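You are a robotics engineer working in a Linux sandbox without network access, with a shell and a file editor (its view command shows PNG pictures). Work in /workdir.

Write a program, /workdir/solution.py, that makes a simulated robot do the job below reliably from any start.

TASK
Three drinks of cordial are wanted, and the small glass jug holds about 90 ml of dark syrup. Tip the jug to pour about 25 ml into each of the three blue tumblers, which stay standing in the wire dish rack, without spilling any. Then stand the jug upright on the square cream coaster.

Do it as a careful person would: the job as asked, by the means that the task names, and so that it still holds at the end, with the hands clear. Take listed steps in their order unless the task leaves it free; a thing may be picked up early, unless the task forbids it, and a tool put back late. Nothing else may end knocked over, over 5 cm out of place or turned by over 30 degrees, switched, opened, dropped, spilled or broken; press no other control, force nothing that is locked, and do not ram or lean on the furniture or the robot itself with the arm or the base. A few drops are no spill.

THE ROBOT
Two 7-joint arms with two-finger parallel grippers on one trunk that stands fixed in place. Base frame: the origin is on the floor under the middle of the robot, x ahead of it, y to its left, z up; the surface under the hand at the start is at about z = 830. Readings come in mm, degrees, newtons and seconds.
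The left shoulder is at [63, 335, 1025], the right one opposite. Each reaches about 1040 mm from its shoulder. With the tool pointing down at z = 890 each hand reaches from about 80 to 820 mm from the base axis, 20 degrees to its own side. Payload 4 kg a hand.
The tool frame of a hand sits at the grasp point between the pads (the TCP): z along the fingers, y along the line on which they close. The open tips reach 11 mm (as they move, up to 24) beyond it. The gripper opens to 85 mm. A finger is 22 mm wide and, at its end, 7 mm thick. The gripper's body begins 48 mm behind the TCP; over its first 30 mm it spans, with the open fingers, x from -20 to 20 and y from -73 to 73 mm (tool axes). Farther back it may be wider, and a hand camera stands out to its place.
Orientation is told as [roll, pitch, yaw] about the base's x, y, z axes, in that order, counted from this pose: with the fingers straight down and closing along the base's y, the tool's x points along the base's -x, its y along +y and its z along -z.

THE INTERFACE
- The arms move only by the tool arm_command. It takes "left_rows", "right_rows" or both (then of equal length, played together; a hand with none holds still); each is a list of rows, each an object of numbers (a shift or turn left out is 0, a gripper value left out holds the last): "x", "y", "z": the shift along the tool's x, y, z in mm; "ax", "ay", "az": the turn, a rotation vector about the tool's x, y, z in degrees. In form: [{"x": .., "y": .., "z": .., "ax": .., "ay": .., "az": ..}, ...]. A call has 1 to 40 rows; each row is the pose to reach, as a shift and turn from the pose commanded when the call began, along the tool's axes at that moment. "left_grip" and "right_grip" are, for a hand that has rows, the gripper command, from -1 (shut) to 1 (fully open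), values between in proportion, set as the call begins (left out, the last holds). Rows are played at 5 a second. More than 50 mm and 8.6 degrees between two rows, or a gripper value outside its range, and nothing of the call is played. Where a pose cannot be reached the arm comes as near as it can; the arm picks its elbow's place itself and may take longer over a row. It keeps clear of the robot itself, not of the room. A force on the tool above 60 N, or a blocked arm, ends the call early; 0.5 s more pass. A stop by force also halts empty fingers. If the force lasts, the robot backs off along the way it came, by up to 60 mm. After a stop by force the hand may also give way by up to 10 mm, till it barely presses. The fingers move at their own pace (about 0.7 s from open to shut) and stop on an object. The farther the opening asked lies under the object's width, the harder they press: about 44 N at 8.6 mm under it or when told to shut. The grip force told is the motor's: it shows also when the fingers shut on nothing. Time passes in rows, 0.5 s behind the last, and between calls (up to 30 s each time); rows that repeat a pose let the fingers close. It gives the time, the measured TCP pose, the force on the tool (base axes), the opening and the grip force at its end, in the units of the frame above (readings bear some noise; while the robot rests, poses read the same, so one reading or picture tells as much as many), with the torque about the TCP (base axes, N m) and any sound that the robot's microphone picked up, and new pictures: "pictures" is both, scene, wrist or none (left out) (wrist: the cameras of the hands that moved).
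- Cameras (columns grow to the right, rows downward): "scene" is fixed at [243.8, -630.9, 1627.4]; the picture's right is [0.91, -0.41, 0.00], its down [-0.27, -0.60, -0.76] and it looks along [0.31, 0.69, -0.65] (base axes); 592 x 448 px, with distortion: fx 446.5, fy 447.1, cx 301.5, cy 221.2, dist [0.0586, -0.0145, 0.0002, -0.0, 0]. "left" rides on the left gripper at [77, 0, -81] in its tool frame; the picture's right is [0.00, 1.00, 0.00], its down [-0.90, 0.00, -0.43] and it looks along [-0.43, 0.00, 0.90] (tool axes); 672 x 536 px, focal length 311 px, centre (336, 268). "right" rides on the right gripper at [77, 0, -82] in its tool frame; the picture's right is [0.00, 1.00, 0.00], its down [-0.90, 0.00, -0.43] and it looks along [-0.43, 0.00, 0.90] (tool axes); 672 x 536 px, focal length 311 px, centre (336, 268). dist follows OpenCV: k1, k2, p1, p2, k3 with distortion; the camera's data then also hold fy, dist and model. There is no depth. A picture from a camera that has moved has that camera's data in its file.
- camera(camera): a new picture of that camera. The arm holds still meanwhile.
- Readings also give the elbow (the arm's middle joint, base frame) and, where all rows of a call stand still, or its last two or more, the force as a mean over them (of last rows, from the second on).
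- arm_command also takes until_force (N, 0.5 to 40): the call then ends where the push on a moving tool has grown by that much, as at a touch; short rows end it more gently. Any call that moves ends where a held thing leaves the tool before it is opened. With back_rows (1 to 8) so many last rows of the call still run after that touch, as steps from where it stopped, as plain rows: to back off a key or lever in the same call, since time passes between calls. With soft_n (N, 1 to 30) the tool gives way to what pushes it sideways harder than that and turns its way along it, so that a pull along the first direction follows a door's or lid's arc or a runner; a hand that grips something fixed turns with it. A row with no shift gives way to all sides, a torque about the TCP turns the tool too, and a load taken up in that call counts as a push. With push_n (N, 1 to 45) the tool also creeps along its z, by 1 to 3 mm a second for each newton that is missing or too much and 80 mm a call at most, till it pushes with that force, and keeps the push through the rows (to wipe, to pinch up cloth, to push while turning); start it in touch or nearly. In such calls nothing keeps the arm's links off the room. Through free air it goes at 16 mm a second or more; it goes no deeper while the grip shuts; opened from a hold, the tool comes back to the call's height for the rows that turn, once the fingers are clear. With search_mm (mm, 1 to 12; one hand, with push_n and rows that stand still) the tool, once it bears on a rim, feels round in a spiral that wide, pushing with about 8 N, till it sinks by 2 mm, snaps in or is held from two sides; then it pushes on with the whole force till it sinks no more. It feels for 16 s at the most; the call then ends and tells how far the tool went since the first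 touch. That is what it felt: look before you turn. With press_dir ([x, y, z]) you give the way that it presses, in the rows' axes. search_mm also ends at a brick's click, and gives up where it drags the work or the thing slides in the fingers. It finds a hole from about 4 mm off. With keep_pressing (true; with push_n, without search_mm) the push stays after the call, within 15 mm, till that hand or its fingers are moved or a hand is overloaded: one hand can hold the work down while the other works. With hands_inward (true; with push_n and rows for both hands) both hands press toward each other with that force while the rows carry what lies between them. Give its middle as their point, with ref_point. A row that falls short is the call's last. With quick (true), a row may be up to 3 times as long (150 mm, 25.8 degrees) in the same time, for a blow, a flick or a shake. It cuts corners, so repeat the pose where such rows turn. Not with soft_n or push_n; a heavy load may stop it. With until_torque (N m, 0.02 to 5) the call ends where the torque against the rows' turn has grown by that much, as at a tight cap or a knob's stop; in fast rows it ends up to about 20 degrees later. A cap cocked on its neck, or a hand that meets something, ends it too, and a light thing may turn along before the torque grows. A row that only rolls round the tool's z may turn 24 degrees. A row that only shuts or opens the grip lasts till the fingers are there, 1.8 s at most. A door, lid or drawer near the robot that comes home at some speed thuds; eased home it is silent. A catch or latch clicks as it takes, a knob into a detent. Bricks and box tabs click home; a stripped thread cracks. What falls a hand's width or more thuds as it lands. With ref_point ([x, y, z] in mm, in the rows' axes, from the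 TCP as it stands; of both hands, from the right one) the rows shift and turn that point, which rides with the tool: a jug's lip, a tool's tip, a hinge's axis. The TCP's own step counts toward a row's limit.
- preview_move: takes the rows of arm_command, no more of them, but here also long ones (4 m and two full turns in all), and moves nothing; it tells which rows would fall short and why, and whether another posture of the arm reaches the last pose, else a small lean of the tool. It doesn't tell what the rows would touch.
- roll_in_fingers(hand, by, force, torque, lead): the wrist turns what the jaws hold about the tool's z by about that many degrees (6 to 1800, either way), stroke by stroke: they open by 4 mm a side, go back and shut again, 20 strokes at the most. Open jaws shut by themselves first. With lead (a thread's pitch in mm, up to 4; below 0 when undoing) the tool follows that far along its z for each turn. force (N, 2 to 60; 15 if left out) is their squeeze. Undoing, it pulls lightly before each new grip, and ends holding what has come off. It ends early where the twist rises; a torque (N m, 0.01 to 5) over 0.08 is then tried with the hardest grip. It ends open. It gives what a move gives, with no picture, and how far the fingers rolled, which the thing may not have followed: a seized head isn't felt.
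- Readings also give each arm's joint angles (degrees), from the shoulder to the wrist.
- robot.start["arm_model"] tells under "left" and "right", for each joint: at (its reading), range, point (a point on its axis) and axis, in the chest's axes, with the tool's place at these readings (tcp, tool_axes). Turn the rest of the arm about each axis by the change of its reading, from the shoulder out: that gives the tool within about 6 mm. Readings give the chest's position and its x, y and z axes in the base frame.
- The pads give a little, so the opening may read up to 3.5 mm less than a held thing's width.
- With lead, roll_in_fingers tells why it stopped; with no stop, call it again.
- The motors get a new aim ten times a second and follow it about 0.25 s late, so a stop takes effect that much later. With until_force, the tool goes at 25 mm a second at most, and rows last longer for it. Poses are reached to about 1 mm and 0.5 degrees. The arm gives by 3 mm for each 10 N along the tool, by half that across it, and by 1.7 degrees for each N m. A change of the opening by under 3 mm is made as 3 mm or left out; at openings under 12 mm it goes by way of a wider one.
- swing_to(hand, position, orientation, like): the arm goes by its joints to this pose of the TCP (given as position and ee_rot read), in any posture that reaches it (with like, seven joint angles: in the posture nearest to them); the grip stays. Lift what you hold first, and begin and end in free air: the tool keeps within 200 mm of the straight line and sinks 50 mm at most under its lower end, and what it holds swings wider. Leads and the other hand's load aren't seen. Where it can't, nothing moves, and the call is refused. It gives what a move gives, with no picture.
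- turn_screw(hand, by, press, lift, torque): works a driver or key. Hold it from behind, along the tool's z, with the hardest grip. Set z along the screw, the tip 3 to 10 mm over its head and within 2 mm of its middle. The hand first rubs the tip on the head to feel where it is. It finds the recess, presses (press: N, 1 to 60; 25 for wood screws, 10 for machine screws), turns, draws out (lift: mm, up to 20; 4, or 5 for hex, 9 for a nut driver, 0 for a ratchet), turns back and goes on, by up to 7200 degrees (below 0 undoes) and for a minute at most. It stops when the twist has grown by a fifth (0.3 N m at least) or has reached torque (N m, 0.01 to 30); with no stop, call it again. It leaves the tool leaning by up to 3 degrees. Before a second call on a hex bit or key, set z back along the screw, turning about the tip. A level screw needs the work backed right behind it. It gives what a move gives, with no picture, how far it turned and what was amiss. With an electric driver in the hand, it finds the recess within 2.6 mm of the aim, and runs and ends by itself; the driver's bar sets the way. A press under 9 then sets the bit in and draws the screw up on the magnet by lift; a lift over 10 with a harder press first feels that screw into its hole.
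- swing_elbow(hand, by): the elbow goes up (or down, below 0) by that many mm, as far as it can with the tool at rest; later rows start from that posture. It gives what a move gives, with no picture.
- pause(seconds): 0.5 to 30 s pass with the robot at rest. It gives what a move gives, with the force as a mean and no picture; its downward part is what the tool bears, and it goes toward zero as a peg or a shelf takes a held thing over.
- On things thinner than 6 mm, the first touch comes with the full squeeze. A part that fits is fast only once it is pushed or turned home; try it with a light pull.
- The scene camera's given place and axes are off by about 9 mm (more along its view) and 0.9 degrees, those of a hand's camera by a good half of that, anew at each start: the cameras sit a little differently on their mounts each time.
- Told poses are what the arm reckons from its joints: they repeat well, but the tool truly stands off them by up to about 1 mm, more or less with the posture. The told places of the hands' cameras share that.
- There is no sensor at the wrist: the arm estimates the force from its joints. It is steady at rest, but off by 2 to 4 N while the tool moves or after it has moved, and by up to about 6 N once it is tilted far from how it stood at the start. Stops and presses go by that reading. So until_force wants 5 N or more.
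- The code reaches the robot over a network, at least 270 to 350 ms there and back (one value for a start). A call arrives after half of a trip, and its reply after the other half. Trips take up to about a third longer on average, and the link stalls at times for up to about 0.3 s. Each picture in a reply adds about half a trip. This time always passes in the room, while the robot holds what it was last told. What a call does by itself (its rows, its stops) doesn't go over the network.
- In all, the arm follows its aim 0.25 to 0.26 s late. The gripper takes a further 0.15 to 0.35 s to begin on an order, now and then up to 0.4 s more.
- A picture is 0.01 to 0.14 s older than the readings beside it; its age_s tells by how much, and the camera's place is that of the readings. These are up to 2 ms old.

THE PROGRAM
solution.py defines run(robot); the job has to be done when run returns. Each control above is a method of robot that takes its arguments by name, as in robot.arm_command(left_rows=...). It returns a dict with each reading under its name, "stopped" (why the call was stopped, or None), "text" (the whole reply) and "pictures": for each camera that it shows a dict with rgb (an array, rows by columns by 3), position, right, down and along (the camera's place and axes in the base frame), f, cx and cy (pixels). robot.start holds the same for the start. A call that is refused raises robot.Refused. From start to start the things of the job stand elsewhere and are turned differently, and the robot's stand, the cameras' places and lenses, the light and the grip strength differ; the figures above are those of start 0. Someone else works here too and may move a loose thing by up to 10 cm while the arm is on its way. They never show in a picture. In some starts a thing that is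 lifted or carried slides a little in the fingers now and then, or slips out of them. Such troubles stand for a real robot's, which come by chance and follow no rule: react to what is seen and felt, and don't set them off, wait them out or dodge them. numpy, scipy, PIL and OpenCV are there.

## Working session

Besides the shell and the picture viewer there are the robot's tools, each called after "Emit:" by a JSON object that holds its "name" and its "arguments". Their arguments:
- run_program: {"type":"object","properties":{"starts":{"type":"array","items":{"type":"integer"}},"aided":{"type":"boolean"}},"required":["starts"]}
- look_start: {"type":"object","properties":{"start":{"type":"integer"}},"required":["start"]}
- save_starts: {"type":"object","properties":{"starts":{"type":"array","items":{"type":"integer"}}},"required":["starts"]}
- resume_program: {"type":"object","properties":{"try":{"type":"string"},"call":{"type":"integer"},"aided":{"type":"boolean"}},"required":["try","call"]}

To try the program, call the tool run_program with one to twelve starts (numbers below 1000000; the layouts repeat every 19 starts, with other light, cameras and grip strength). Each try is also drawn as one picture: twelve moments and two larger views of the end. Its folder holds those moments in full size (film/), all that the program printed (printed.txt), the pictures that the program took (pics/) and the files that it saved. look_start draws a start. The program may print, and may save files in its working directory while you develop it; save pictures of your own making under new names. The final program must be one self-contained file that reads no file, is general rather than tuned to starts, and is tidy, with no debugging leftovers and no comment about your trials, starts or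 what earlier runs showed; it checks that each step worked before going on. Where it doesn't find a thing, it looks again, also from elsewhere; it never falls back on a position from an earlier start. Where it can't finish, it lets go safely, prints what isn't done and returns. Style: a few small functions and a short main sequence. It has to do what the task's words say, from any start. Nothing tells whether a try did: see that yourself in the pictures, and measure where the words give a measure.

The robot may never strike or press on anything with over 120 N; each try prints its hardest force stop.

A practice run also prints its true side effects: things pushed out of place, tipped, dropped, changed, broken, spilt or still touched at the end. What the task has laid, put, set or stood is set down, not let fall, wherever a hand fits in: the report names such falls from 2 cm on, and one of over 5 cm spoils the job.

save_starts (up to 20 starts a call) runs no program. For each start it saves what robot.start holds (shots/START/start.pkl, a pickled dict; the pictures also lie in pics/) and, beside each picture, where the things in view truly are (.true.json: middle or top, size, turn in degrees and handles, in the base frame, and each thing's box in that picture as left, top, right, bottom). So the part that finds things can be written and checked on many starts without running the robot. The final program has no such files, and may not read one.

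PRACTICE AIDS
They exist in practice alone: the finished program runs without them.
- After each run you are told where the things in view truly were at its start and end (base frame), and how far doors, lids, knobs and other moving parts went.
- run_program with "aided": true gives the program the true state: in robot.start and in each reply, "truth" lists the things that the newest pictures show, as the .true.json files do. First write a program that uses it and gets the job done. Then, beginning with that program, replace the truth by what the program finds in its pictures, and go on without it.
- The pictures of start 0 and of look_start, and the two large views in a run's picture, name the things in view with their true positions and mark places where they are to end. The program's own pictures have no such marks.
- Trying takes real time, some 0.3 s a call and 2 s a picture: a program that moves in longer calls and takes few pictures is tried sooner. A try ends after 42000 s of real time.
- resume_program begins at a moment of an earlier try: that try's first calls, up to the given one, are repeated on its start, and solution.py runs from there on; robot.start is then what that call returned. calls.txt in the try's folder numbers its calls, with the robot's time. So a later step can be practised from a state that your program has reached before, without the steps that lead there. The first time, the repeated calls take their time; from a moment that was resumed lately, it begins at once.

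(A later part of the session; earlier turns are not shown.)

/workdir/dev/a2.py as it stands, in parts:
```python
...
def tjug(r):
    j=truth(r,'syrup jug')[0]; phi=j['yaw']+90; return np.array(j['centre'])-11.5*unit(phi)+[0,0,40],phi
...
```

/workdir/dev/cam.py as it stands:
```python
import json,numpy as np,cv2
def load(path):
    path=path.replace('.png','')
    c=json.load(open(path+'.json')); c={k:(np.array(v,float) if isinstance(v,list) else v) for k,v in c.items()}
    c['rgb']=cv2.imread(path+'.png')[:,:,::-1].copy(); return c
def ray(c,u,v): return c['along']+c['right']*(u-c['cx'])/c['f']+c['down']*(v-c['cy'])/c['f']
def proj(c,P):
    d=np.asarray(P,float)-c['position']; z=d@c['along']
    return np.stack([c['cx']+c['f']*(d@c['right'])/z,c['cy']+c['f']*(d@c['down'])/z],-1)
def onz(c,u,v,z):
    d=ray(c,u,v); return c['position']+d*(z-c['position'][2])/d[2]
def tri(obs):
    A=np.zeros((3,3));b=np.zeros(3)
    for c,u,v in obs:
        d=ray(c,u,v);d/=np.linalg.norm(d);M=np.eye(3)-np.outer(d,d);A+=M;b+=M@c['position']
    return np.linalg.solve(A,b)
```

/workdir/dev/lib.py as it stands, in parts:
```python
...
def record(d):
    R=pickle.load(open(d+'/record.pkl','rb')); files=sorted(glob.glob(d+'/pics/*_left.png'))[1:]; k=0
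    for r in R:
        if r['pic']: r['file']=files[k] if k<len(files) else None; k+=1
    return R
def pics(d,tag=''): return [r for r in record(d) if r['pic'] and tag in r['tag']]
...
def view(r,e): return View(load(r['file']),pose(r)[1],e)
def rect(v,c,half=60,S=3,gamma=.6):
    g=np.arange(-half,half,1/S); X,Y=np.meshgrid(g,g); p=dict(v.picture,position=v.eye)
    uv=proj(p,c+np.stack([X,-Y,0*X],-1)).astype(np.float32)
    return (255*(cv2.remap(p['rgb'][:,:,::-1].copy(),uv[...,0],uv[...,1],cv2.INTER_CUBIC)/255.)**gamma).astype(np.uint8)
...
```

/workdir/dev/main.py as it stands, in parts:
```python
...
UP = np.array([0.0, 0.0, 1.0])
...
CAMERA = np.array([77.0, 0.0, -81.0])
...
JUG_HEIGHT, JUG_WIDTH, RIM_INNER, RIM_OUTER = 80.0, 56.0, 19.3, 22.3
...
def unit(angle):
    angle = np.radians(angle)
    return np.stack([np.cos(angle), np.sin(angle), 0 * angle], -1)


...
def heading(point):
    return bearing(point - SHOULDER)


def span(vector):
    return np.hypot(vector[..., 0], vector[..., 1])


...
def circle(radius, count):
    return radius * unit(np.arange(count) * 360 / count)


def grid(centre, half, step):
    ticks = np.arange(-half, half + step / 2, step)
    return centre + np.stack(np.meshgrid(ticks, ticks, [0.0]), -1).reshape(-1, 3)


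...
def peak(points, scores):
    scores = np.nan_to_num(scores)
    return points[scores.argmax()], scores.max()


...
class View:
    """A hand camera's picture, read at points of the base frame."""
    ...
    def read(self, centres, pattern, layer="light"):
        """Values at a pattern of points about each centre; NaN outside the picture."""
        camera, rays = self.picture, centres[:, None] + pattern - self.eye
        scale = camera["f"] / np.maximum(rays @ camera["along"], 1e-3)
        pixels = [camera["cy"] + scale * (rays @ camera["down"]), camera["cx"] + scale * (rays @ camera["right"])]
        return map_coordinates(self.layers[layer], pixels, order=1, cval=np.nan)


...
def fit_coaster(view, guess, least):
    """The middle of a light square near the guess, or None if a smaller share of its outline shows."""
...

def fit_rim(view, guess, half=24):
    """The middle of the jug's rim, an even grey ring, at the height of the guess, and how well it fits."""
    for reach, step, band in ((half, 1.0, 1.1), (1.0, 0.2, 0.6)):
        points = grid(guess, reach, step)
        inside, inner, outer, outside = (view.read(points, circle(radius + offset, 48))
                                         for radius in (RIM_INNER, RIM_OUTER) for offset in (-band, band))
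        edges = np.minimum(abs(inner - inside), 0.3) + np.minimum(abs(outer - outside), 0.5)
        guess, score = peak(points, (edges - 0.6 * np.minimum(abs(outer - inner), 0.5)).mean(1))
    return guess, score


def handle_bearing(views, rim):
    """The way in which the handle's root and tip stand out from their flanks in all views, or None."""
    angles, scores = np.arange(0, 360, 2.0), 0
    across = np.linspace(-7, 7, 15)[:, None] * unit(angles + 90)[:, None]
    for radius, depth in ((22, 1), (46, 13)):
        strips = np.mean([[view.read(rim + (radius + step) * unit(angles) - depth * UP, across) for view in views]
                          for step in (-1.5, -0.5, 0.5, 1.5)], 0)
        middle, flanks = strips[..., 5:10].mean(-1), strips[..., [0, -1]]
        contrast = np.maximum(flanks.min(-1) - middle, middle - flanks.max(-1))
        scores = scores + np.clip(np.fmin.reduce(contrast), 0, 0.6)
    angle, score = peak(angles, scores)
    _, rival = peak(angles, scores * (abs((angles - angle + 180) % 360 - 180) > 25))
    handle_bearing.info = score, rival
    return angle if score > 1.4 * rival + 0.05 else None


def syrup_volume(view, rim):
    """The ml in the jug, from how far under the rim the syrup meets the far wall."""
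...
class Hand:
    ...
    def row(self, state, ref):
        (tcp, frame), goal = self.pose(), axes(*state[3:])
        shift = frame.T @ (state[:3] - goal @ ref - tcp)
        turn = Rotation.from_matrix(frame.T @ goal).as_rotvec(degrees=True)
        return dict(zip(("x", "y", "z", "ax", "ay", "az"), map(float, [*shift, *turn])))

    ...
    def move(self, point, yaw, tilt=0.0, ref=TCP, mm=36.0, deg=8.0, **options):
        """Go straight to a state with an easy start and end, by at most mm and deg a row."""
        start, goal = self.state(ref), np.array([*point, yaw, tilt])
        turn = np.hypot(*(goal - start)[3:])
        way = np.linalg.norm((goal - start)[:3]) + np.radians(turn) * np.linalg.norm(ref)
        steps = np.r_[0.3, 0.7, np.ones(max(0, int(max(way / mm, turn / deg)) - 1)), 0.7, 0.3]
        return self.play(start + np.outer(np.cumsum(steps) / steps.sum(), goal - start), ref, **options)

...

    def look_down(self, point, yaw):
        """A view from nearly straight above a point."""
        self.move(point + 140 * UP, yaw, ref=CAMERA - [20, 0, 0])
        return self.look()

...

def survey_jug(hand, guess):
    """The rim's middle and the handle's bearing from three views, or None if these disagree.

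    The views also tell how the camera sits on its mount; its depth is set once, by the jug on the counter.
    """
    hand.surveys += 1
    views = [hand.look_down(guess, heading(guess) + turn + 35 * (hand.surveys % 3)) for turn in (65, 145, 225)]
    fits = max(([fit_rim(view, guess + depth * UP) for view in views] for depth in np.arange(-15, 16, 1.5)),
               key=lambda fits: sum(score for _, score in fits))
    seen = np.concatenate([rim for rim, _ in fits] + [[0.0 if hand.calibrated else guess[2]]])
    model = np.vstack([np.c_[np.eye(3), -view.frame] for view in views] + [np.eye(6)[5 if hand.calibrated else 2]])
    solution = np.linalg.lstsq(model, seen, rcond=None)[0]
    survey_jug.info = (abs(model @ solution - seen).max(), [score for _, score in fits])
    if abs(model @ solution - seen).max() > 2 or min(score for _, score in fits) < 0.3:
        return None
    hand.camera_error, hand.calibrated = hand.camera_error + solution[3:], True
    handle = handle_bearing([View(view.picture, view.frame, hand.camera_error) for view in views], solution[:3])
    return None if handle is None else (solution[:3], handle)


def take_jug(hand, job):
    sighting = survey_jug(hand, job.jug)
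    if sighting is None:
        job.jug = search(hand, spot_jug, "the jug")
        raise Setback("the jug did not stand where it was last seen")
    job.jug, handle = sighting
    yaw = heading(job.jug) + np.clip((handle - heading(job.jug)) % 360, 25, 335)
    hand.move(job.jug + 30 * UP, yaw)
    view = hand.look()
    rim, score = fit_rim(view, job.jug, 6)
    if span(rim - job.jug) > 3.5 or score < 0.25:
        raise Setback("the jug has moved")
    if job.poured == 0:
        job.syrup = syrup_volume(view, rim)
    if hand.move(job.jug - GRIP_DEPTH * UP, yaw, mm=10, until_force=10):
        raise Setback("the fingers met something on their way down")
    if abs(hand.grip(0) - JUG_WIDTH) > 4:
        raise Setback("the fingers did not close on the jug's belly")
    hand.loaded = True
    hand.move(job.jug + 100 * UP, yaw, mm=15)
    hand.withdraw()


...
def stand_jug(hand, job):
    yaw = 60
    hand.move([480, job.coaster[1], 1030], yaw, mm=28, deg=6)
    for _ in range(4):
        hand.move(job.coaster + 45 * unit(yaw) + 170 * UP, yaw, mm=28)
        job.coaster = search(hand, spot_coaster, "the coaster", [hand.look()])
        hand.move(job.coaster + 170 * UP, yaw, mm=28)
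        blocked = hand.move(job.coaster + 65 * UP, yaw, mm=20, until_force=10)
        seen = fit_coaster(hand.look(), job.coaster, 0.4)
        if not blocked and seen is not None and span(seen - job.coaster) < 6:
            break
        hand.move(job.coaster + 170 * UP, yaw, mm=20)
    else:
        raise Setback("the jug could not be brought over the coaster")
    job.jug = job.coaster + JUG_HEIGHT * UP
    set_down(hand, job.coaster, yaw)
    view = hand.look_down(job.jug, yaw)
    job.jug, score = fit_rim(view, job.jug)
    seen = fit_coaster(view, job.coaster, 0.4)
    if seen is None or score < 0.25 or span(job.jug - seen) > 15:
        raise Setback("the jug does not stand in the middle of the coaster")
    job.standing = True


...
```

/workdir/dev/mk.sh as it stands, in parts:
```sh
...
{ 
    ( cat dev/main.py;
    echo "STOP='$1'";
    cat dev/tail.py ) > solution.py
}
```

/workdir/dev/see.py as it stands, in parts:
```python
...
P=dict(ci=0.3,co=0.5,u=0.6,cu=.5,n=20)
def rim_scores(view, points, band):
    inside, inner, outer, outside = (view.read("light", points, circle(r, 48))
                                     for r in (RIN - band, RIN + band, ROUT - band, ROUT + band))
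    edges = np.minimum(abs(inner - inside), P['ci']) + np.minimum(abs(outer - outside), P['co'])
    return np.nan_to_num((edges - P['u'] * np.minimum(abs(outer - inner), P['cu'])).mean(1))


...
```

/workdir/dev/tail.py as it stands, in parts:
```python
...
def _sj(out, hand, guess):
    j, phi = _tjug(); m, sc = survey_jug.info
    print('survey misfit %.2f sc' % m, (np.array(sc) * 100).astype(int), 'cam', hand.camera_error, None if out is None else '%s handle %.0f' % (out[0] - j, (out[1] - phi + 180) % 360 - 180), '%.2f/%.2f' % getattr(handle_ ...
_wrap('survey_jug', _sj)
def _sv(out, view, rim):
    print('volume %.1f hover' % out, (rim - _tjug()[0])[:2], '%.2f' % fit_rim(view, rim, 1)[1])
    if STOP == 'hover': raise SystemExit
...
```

View /workdir/pics/a.png

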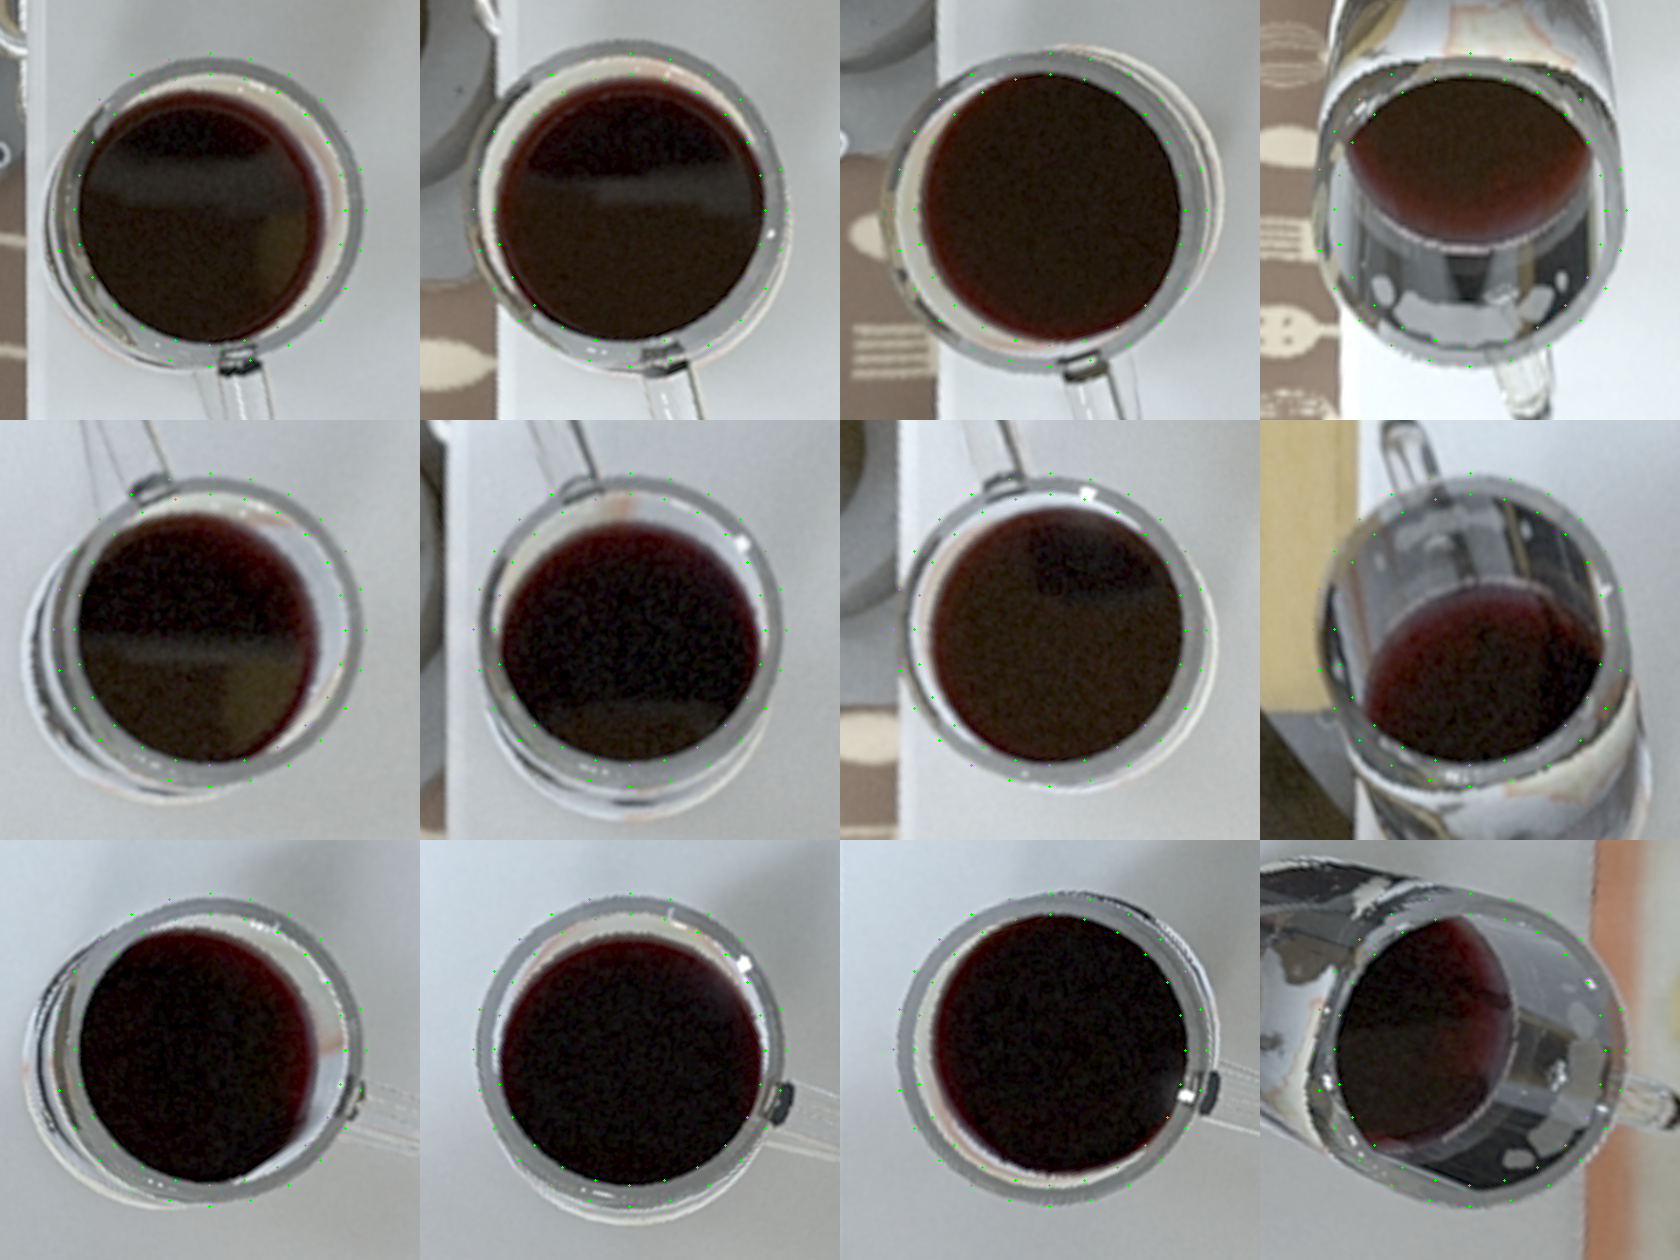

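```bash
cd /workdir; cat > dev/t12.py <<'E'
from lib import *; import rec
from multiprocessing import Pool
H=np.arange(-18,15,1.5)
def fit(view,guess,half,p):
    for reach, step, band in ((half, 1.0, 1.1), (1.0, 0.25, p['b'])):
        points = grid(guess, reach, step)
        inside, inner, outer, outside = (view.read(points, circle(radius + offset, 48)) for radius in (RIM_INNER, RIM_OUTER) for offset in (-band, band))
        ring=(inner+outer)/2; d=outside-outer
        e=np.minimum(abs(inner-inside),p['ci'])+np.clip(np.maximum(d,-p['s']*d),0,p['co'])-p['u']*np.minimum(abs(outer-inner),.5)-p['m']*np.minimum(abs(ring-np.median(ring,1,keepdims=True)),.3)
        guess,score=peak(points,e.mean(1))
    return guess,score
def sets():
    S=[]
    for d,ez in (('016_start5',-2),('016_start14',6.5),('017_start0',6),('017_start6',-.5),('017_start2',-5),('017_start3',3),('017_start15',2)):
        R={r['tag']:r for r in rec.record('runs/'+d) if r['pic']}; S.append((d,ez,[R[t] for t in ('orbit0','orbit1','orbit2')],R['hover'],R['check']))
    for d,ez in (('018_start8',5.5),('018_start18',-10),('018_start3',3),('019_start32',-1),('019_start23',-10),('019_start21',-1.5),('019_start27',2)):
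        P=pics('runs/'+d); S.append((d,ez,P[:3],P[3],P[-1] if P[-1]['tag']=='stand_jug' else None))
    return S
def one(a):
    (d,ez,O,hv,ck),p=a; tot=0
    for r in O:
        v=view(r,np.zeros(3)); j=tjug(r)[0]; ray=(j-v.eye)/(j-v.eye)[2]; tot=tot+np.array([fit(v,j+h*ray,14,p)[1] for h in H])/3
    near=abs(H-ez)<3.5; out=[tot[near].max(),tot[near].max()-tot[abs(H-ez)>5].max(),H[tot.argmax()]-ez]
    for r in (hv,ck):
        if r is None: out+=[np.nan]*2; continue
        v=view(r,np.array([0,0,ez])); j=tjug(r)[0]; q,s=fit(v,j,14,p); rival=max(fit(v,q+6*unit(a),2,p)[1] for a in range(0,360,45)); out+=[s,s-rival]
    return out
if __name__=='__main__':
  S=sets()
  with Pool(2) as pool:
    for p in eval(sys.argv[1]):
        A=np.array(pool.map(one,[(s,dict(dict(b=.6,ci=.3,co=.5,u=.6,s=1,m=0),**p)) for s in S])); print(p)
        for k,n in enumerate(('score','margin','dz','hover','hmargin','check','cmargin')):
            if n=='dz': continue
            print('  %-8s'%n,' '.join('%3.0f'%(100*x) for x in A[:,k]))
E
python dev/t12.py "[{},dict(s=0),dict(m=1),dict(s=.3,m=.7,u=.3)]"
```

```text
{}
  score     58  60  55  58  50  51  53  51  57  31  54  52  57  58
  margin    16  15  13  14   8   9  13   4   8   2  -2  -1   7  13
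  hover     50  50  53  51  35  48  47  50  49  48  40  39  39  44
  hmargin   18  20  20  19   5  17  12  18  15  10   6   6   8  13
  check     47  55  60  55  54  50  56 nan nan nan nan  52  51  45
  cmargin    1  12  23  22  19  17  20 nan nan nan nan  21  13   9
{'s': 0}
  score     51  55  49  53  44  43  51  44  56  27  51  50  56  49
  margin     9  16  14  12  10   8  16   7  25   4  15  19  22  11
  hover     38  43  42  41  28  43  40  24  33  39  34  37  31  42
  hmargin   13  15  13  14   2  12  11   1   7   8   4  11   5  14
  check     45  53  51  53  52  43  51 nan nan nan nan  51  45  36
  cmargin    5  18  25  24  17  21  28 nan nan nan nan  31  14   2
{'m': 1}
  score     44  47  44  46  38  34  39  33  47  20  42  39  45  39
  margin    25  20  19  16  10   9  15   3  17   2   4   5  13  18
  hover     32  35  38  35  24  35  33  27  31  30  23  22  26  28
  hmargin   20  24  27  24  15  28  19  14  20   7  13   9  17  19
  check     30  41  50  34  33  37  44 nan nan nan nan  43  39  27
  cmargin    5  19  31  20  17  20  25 nan nan nan nan  28  17  16
{'s': 0.3, 'm': 0.7, 'u': 0.3}
  score     49  52  47  50  43  40  47  38  53  25  48  47  52  43
  margin    18  21  18  18  11   9  17   4  23   3  13  18  21  14
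  hover     39  40  41  39  29  42  42  20  35  37  32  34  32  39
  hmargin   18  19  19  19   7  20  14   0  16   7   9   9  12  21
  check     45  54  56  49  48  46  54 nan nan nan nan  52  48  39
  cmargin    8  20  32  27  26  28  30 nan nan nan nan  36  15  14
```

```bash
cd /workdir; cat > dev/t13.py <<'E'
from t12 import *
def solve(views,fits):
    seen=np.concatenate([r for r,_ in fits]+[[910.]]); model=np.vstack([np.c_[np.eye(3),-v.frame] for v in views]+[np.eye(6)[2]])
    x=np.linalg.lstsq(model,seen,rcond=None)[0]; return x,abs(model@x-seen).max()
def two(a):
    (d,ez,O,hv,ck),p=a
    if d=='018_start3': P=pics('runs/'+d); O,hv=P[-4:-1],P[-1]
    V=[view(r,np.zeros(3)) for r in O+[hv]]; j=tjug(hv)[0]; M=[];X=[]
    for h in H:
        F=[fit(v,j+h*UP,20,p) for v in V]; x,m=solve(V,F); M.append(np.mean([s for _,s in F])-.1*m); X.append((x,m,min(s for _,s in F)))
    M=np.array(M); k=M.argmax(); x,m,s=X[k]; v=view(hv,x[3:])
    false=max(fit(v,j+r*unit(a),2,p)[1] for r in (12,25,45) for a in range(0,360,45))
    return [M[k],M[k]-M[abs(H-H[k])>5].max(),(H[k]-ez)/100,m/10,s,fit(v,x[:3],2,p)[1],false]
if __name__=='__main__':
  S=sets()
  with Pool(2) as pool:
    for p in eval(sys.argv[1]):
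        A=np.array(pool.map(two,[(s,dict(dict(b=.6,ci=.3,co=.5,u=.6,s=1,m=0),**p)) for s in S])); print(p)
        for k,n in enumerate(('merit','margin','dz','misfit10','minscore','hover','false')): print('  %-8s'%n,' '.join('%3.0f'%(100*x) for x in A[:,k]))
E
cd dev; ln -sfn ../runs runs; python t13.py "[dict(m=1),dict(s=.6,m=1,u=.3),dict(s=.7,m=1,u=.3,ci=.5)]"
```

```text
{'m': 1}
  merit     36  40  39  42  29  25  35  10  42  26  35  33  38  31
  margin    37  35  30  23  20  27  17  11  36  33  25  26  32  27
  dz        -1  -0   0   0   0   0   1  -1  -0  -2  -0  -0   0  -0
  misfit10   5   4   4   1   4   9   2  20   2   6   2   2   2   5
  minscore  38  34  37  33  22  24  22  25  35  26  26  24  26  30
  hover     36  35  39  33  22  34  28  25  35  34  26  25  26  30
  false      6   6   4   6   1   3   9   9   7   4  12   9   5   6
{'s': 0.6, 'm': 1, 'u': 0.3}
  merit     40  44  41  44  32  32  40  13  45  30  41  39  42  33
  margin    36  31  31  22  15  26  22   1  34  29  27  30  32  24
  dz        -1  -0   0   0   0   0   1 -22  -0   0  -0  -0   0   1
  misfit10   6   4   4   1   6   7   3   9   2   5   1   1   2   3
  minscore  41  37  37  36  27  28  29  14  40  25  32  32  32  30
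  hover     41  37  41  35  27  38  37  14  39  39  32  33  31  29
  false     10   8   8  12   4   7  14  13  11   6  13  13   9  12
{'s': 0.7, 'm': 1, 'u': 0.3, 'ci': 0.5}
  merit     59  58  53  58  46  45  50  24  60  46  54  51  54  51
  margin    42  35  31  33  20  25  23   1  35  26  24  28  29  27
  dz        -1  -0   0   0   0   0   1 -24  -0   0  -0  -0   0  -0
  misfit10   6   3   4   1   5   3   2   6   2   3   0   1   2   5
  minscore  57  50  48  50  40  41  39  21  56  43  45  46  43  49
  hover     57  50  54  49  40  50  50  19  55  51  45  45  43  49
  false     16  14  13  16   9  15  23  22  19  15  21  20  13  20
```

```bash
cd /workdir/dev; cat > t14.py <<'E'
from t13 import *
p=dict(b=.6,ci=.3,co=.5,u=.6,s=1,m=1); ims=[]
for d,ez in (('018_start8',5.5),('019_start27',2)):
    P=pics('runs/'+d)[:4]; j=tjug(P[0])[0]; row=[]
    for r in P:
        v=view(r,np.array([*cam('runs/'+d)[:2],ez])); q,s=fit(v,j,20,p); print(d,(q-j)[:2],'%.2f'%s,'%.2f'%fit(v,j+[0,1.4,0],1,p)[1])
        im=rect(v,q,30,7)
        for a in np.vstack([circle(19.3,24),circle(22.3,24)]): cv2.circle(im,(int((a[0]+30)*7),int((-a[1]+30)*7)),1,(0,255,0),-1)
        row.append(im)
    ims.append(np.hstack(row))
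cv2.imwrite('../pics/a.png',np.vstack(ims))
E
python t14.py
```

```text
018_start8 [ 0.  -1.5] 0.31 0.29
018_start8 [ 2.8 -0.2] 0.29 0.31
018_start8 [0.  1.2] 0.36 0.36
018_start8 [0.2 2.2] 0.26 0.27
019_start27 [0.8 2.5] 0.34 0.35
019_start27 [1.5 2.2] 0.42 0.42
019_start27 [1.  2.5] 0.38 0.39
019_start27 [1.  2.2] 0.28 0.27
```

View /workdir/pics/a.png

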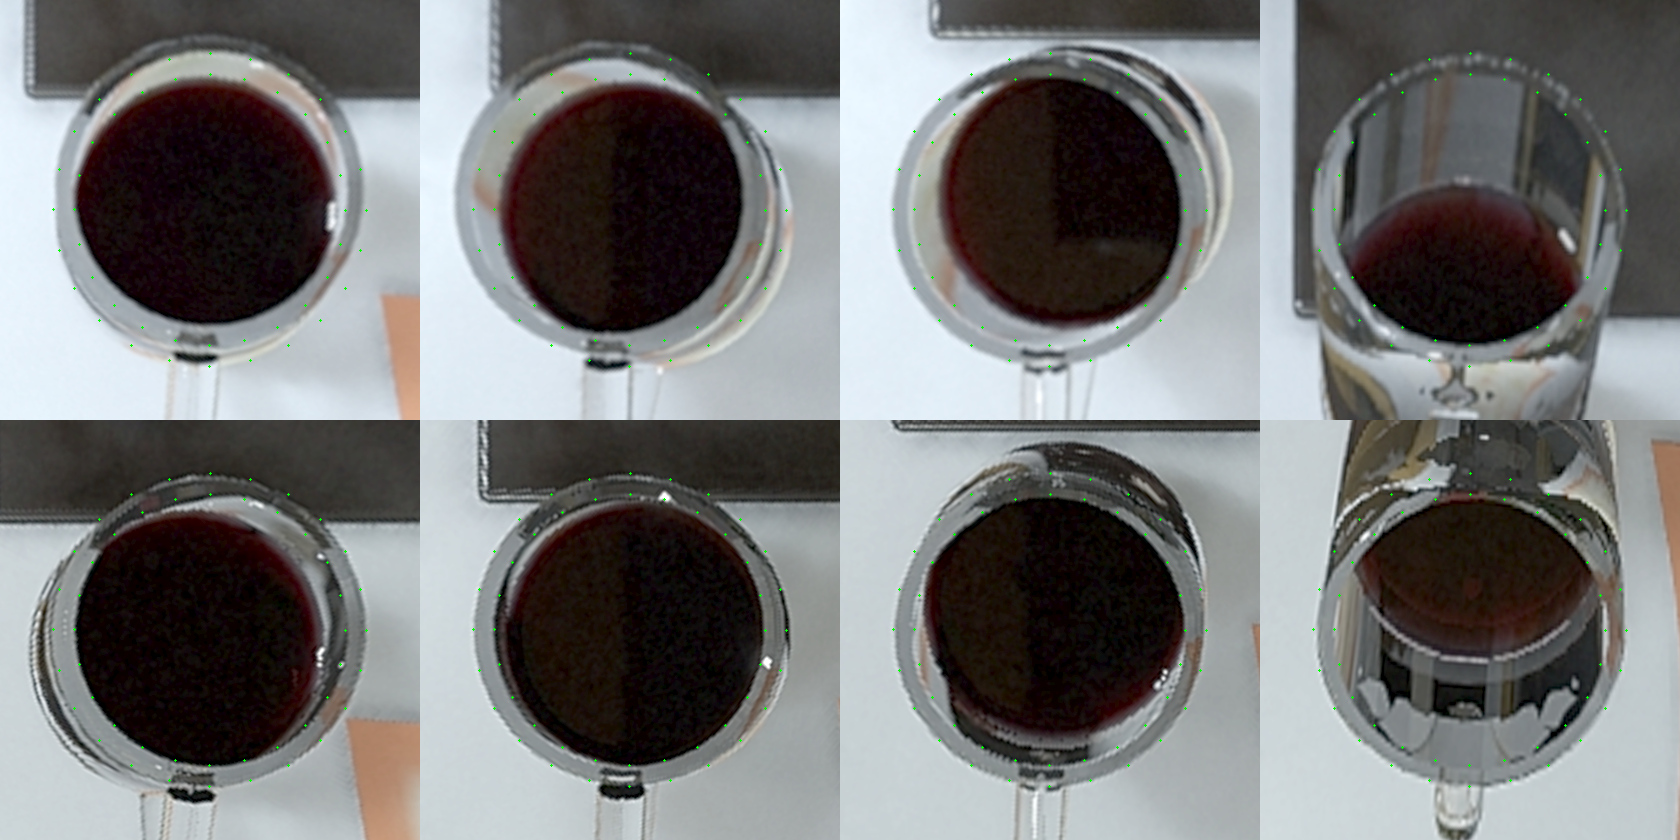

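```bash
cd /workdir; python - <<'E'
s=open('dev/main.py').read()
a=s.index('def fit_rim'); b=s.index('def handle_bearing')
s=s[:a]+'''def rim_scores(view, points, band=1.1):
    """How much each point looks like the middle of the jug's rim: an even ring with two edges."""
    inside, inner, outer, outside = (view.read(points, circle(radius + offset, 36))
                                     for radius in (RIM_INNER, RIM_OUTER) for offset in (-band, band))
    ring = (inner + outer) / 2
    edges = np.minimum(abs(inner - inside), 0.3) + np.minimum(abs(outer - outside), 0.5)
    flaws = 0.6 * np.minimum(abs(outer - inner), 0.5) + np.minimum(abs(ring - np.median(ring, 1)[:, None]), 0.3)
    return np.nan_to_num((edges - flaws).mean(1))


def fit_rim(view, guess, half):
    """The middle of the jug's rim near the guess, or None."""
    points = grid(guess, half, 0.5)
    rim, score = peak(points, rim_scores(view, points))
    points = grid(rim, 0.8, 0.2)
    fit_rim.score = score
    return peak(points, rim_scores(view, points, 0.6))[0] if score > 0.2 else None


def agree_on_rim(views, guess):
    """The rim's middle and the camera's offset on its mount that fit all the views best."""
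    points, candidates = grid(guess, 28, 1), []
    for depth in np.arange(-15, 16, 1.5):
        maps = [rim_scores(view, points + depth * UP).reshape(57, 57) for view in views]
        for error in grid(depth * UP, 14, 1):
            shifts = [np.rint(view.frame @ error).astype(int)[1::-1] for view in views]
            total = sum(np.roll(scores, shift, (0, 1)) for scores, shift in zip(maps, shifts))
            candidates.append((total.max(), points[total.argmax()], error))
    agree_on_rim.c = candidates
    return max(candidates, key=lambda candidate: candidate[0])[1:]


'''+s[b:]
a=s.index('def survey_jug'); b=s.index('def take_jug')
s=s[:a]+'''def survey_jug(hand, guess):
    """The rim's middle and the handle's bearing from four views, or None if these disagree.

    The views also tell how the camera sits on its mount; its depth is set once, by the jug on the counter.
    """
    hand.surveys += 1
    yaws = heading(guess) + 35 * (hand.surveys % 3) + np.array([65, 145, 225, 225])
    views = [hand.look_down(guess, yaw, aside) for yaw, aside in zip(yaws, (20, 20, 20, 77))]
    rim, error = agree_on_rim(views, guess)
    if hand.calibrated:
        rim, error = rim + error[2] * UP, error * [1, 1, 0]
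    views = [View(view.picture, view.frame, hand.camera_error + error) for view in views]
    survey_jug.info = 0, [(fit_rim(view, rim, 1.5), fit_rim.score)[1] for view in views]
    if any(fit_rim(view, rim, 1.5) is None for view in views):
        return None
    hand.camera_error, hand.calibrated = hand.camera_error + error, True
    handle = handle_bearing(views[:3], rim)
    return None if handle is None else (rim, handle)


'''+s[b:]
s=s.replace('''    rim, score = fit_rim(view, job.jug, 6)
    if span(rim - job.jug) > 3.5 or score < 0.25:
''','''    rim = fit_rim(view, job.jug, 2)
    if rim is None:
''')
s=s.replace('''    def look_down(self, point, yaw):
        """A view from nearly straight above a point."""
        self.move(point + 140 * UP, yaw, ref=CAMERA - [20, 0, 0])
''','''    def look_down(self, point, yaw, aside=20):
        """A view from above a point and so far to its side."""
        self.move(point + 140 * UP, yaw, ref=CAMERA - [aside, 0, 0])
''')
s=s.replace('''    job.jug, score = fit_rim(view, job.jug)
    seen = fit_coaster(view, job.coaster, 0.4)
    if seen is None or score < 0.25 or span(job.jug - seen) > 15:
''','''    rim, seen = fit_rim(view, job.jug, 20), fit_coaster(view, job.coaster, 0.4)
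    if rim is None or seen is None or span(rim - seen) > 15:
''')
open('dev/main.py','w').write(s)
s=open('dev/tail.py').read()
s=s.replace("'%.2f' % fit_rim(view, rim, 1)[1])","'%.2f' % fit_rim.score)").replace("print('survey misfit %.2f sc' % m,","print('survey',")
open('dev/tail.py','w').write(s)
E
cd dev; cat > t15.py <<'E'
from t12 import *; import time
def two(a):
    d,ez,O,hv,ck=a
    if d=='018_start3': P=pics('runs/'+d); O,hv=P[-4:-1],P[-1]
    V=[view(r,np.zeros(3)) for r in O+[hv]]; j,phi=tjug(hv); t=time.time(); rim,e=agree_on_rim(V,j+[7.3,-8.4,0]); t=time.time()-t
    C=agree_on_rim.c; best=max(c[0] for c in C); riv=max(c[0] for c in C if abs(c[2][2]-e[2])>4 or span(c[1]-rim)>2.5)
    V=[view(r,e) for r in O+[hv]]; sc=[(fit_rim(v,rim,1.5),fit_rim.score)[1] for v in V]; h=handle_bearing(V[:3],rim)
    false=max((fit_rim(V[3],j+r*unit(a),2),fit_rim.score)[1] for r in (12,25,45) for a in range(0,360,45))
    s='%-12s c %s e %s (%.0f) tot %.2f riv %.2f sc %s false %.2f h %s %.2f/%.2f V %.1f %.1fs'%(d,(rim-j)[:2],e,ez,best,riv,(np.array(sc)*100).astype(int),false,None if h is None else int((h-phi+180)%360-180),*handle_bearing.info,syrup_volume(V[3],fit_rim(V[3],rim,2)),t)
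    if ck: k=tjug(ck)[0]; q=fit_rim(view(ck,e),k+[3,2,0],20); s+=' check %s %.2f'%(None if q is None else (q-k)[:2],fit_rim.score)
    return s
if __name__=='__main__':
  with Pool(2) as pool: print('\n'.join(pool.map(two,sets())))
E
python t15.py
```

```text
016_start5   c [1.3 0.6] e [ 4.  -5.  -1.5] (-2) tot 1.74 riv 1.39 sc [56 48 48 46] false 0.27 h 2 0.60/0.12 V 90.0 3.1s check [ 0.8 -0.7] 0.36
016_start14  c [-0.7  0.6] e [-1.  3.  6.] (6) tot 1.82 riv 1.44 sc [56 50 52 42] false 0.20 h 0 0.92/0.24 V 91.3 3.1s check [-1.   0.5] 0.38
017_start0   c [ 0.3 -0.4] e [ 2. -4.  6.] (6) tot 1.88 riv 1.35 sc [66 52 52 52] false 0.22 h None 0.19/0.17 V 91.9 3.2s check [-1.  -3.1] 0.43
017_start6   c [-0.7 -0.4] e [-1. -1.  0.] (-0) tot 2.09 riv 1.50 sc [65 56 45 46] false 0.22 h -6 0.45/0.12 V 91.0 3.2s check [ 0.6 -0.9] 0.41
017_start2   c [-1.7  0.6] e [-2. -1. -6.] (-5) tot 1.70 riv 1.37 sc [61 52 38 42] false 0.17 h 1 0.31/0.09 V 87.4 3.0s check [-2.  -1.2] 0.39
017_start3   c [-1.7 -1.4] e [4.  1.  4.5] (3) tot 1.62 riv 1.44 sc [50 42 34 50] false 0.19 h 2 0.39/0.11 V 91.9 3.0s check [-1. -1.] 0.45
017_start15  c [0.3 0.6] e [-8.  -5.   1.5] (2) tot 1.70 riv 1.43 sc [60 52 37 51] false 0.22 h 8 0.52/0.18 V 90.0 3.1s check [-0.8 -0.6] 0.36
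018_start8   c [-0.7  0.6] e [-1.  2.  3.] (6) tot 1.37 riv 1.28 sc [50 37 41 24] false 0.27 h 0 1.01/0.25 V 98.8 3.1s
018_start18  c [ 1.3 -0.4] e [  4.   2. -12.] (-10) tot 1.94 riv 1.70 sc [55 52 58 50] false 0.23 h -1 0.66/0.11 V 89.7 3.0s
018_start3   c [-1.7 -1.4] e [ 5.  2. -3.] (3) tot 1.43 riv 1.43 sc [34 36 46 34] false 0.21 h 0 0.88/0.14 V 102.7 3.0s
019_start32  c [-0.7  1.6] e [-2.  -3.  -1.5] (-1) tot 1.72 riv 1.41 sc [56 45 46 40] false 0.28 h 1 1.06/0.10 V 89.7 3.0s
019_start23  c [ 1.3 -0.4] e [-3.  4. -9.] (-10) tot 1.98 riv 1.54 sc [57 53 52 48] false 0.23 h 0 0.71/0.23 V 88.7 3.1s check [-0.5  0.5] 0.45
019_start21  c [-0.7  0.6] e [-1.   1.  -1.5] (-2) tot 1.99 riv 1.51 sc [57 59 59 47] false 0.18 h -1 0.58/0.10 V 88.7 3.1s check [-0.8  0.3] 0.34
019_start27  c [1.3 2.6] e [2. 0. 3.] (2) tot 1.62 riv 1.32 sc [41 46 45 40] false 0.23 h -2 0.90/0.33 V 91.3 3.1s check [-0.1 -0.9] 0.42
```

```bash
cd /workdir; python - <<'E'
s=open('dev/main.py').read()
a=s.index('def fit_rim'); b=s.index('def handle_bearing')
s=s[:a]+'''def fit_rim(view, guess, half):
    """The middle of the jug's rim near the guess, and how well it fits."""
    if half > 3:
        points = grid(guess, half, 1)
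        guess, half = peak(points, rim_scores(view, points, 1.1))[0], 1
    points = grid(guess, half, 0.25)
    return peak(points, rim_scores(view, points, 0.6))


def agree_on_rim(views, guess, depth):
    """Fit the rim in all views, for a camera that sits so much deeper on its mount than told.

    Gives the merit of the fit, the rim's middle and the camera's offset in the tool frame.
    """
    model = np.vstack([np.c_[np.eye(2), -view.frame[:2, :2]] for view in views])
    places = np.tile(guess[:2], (len(views), 1))
    for half in (24, 2, 2):
        fits = [fit_rim(view, np.array([*place, guess[2] + depth]), half) for view, place in zip(views, places)]
        seen = np.array([rim[:2] for rim, _ in fits])
        solution = np.linalg.lstsq(model, seen.ravel(), rcond=None)[0]
        places = (model @ solution).reshape(-1, 2)
    scores = [score for _, score in fits]
    merit = (np.mean(scores) + min(scores)) / 2 - 0.1 * span(places - seen).max()
    return merit, np.array([*solution[:2], guess[2]]), np.array([*solution[2:], depth])


'''+s[b:]
s=s.replace("def rim_scores(view, points, band=1.1):","def rim_scores(view, points, band):").replace("circle(radius + offset, 36)","circle(radius + offset, 48)")
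open('dev/main.py','w').write(s)
E
cd dev; cat > t15.py <<'E'
from t12 import *; import time
def two(a):
    d,ez,O,hv,ck=a
    if d=='018_start3': P=pics('runs/'+d); O,hv=P[-4:-1],P[-1]
    V=[view(r,np.zeros(3)) for r in O+[hv]]; j,phi=tjug(hv); t=time.time(); C=[agree_on_rim(V,j+[7.3,-8.4,0],h) for h in np.arange(-15,16,1.5)]; t=time.time()-t
    best,rim,e=max(C,key=lambda c:c[0]); riv=max(c[0] for c in C if abs(c[2][2]-e[2])>4)
    V=[view(r,e) for r in O+[hv]]; h=handle_bearing(V[:3],rim); q,sc=fit_rim(V[3],rim,2)
    false=max(fit_rim(V[3],j+r*unit(a),2)[1] for r in (12,25,45) for a in range(0,360,45))
    s='%-12s c %-11s e %-16s (%.0f) merit %.2f riv %.2f hover %.2f false %.2f h %s %.2f/%.2f V %.1f %.1fs'%(d,(rim-j)[:2],e,ez,best,riv,sc,false,None if h is None else int((h-phi+180)%360-180),*handle_bearing.info,syrup_volume(V[3],q),t)
    if ck: k=tjug(ck)[0]; q,sc=fit_rim(view(ck,e),k+[3,2,0],20); s+=' check %s %.2f'%((q-k)[:2],sc)
    return s
if __name__=='__main__':
  with Pool(2) as pool: print('\n'.join(pool.map(two,sets())))
E
python t15.py
```

```text
016_start5   c [1.4 0. ]   e [ 4.6 -4.7 -3. ] (-2) merit 0.34 riv 0.05 hover 0.36 false 0.06 h 0 0.64/0.19 V 88.7 2.7s check [ 0.8 -0.5] 0.32
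016_start14  c [-1.3  0.9] e [-1.1  2.8  7.5] (6) merit 0.33 riv 0.09 hover 0.29 false 0.06 h 0 1.00/0.19 V 90.6 2.7s check [-0.8  0.2] 0.40
017_start0   c [ 0.4 -0.7] e [ 1.4 -3.5  6. ] (6) merit 0.36 riv 0.08 hover 0.38 false 0.02 h None 0.20/0.18 V 91.6 2.8s check [-1.2 -2.2] 0.48
017_start6   c [-1.2 -0.1] e [-1.  -0.4  0. ] (-0) merit 0.37 riv 0.18 hover 0.33 false 0.04 h -8 0.51/0.12 V 91.0 2.7s check [ 0. -1.] 0.36
017_start2   c [-1.4  0.5] e [-2.4 -1.3 -6. ] (-5) merit 0.22 riv 0.13 hover 0.24 false 0.01 h 1 0.49/0.10 V 86.4 2.8s check [-1.5 -1. ] 0.37
017_start3   c [-1.6 -1.1] e [4.3 1.3 3. ]    (3) merit 0.21 riv 0.07 hover 0.35 false 0.04 h 0 0.31/0.11 V 91.6 2.7s check [-0.8 -0.8] 0.37
017_start15  c [-0.1  0.7] e [-8.2 -5.2  1.5] (2) merit 0.28 riv 0.11 hover 0.33 false 0.07 h 10 0.52/0.17 V 89.7 2.7s check [-0.5 -0.8] 0.41
018_start8   c [0.  1.5]   e [-0.2  1.7  6. ] (6) merit 0.23 riv 0.06 hover 0.26 false 0.07 h 0 0.95/0.22 V 87.7 2.6s
018_start18  c [ 1.  -0.3] e [  3.2   2.3 -10.5] (-10) merit 0.36 riv 0.05 hover 0.35 false 0.06 h -1 0.71/0.10 V 89.3 2.6s
018_start3   c [-1.8 -1. ] e [4.7 1.2 3. ]    (3) merit 0.29 riv 0.18 hover 0.35 false 0.03 h -2 0.85/0.10 V 91.0 2.7s
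019_start32  c [-0.2  1.1] e [-1.7 -3.2 -1.5] (-1) merit 0.32 riv 0.13 hover 0.26 false 0.12 h 1 1.09/0.12 V 89.0 2.6s
019_start23  c [ 1.7 -0.1] e [ -2.5   3.9 -10.5] (-10) merit 0.27 riv 0.08 hover 0.25 false 0.07 h 0 0.72/0.13 V 89.7 2.7s check [-0.2  0.2] 0.41
019_start21  c [-0.5  0.2] e [-0.2  0.5 -1.5] (-2) merit 0.30 riv 0.08 hover 0.25 false 0.05 h -1 0.54/0.16 V 89.3 2.8s check [-0.8 -0.8] 0.40
019_start27  c [1.1 2.2]   e [2.9 0.1 1.5]    (2) merit 0.28 riv 0.11 hover 0.30 false 0.09 h 0 0.83/0.16 V 90.3 2.7s check [-0.2 -0.5] 0.29
```

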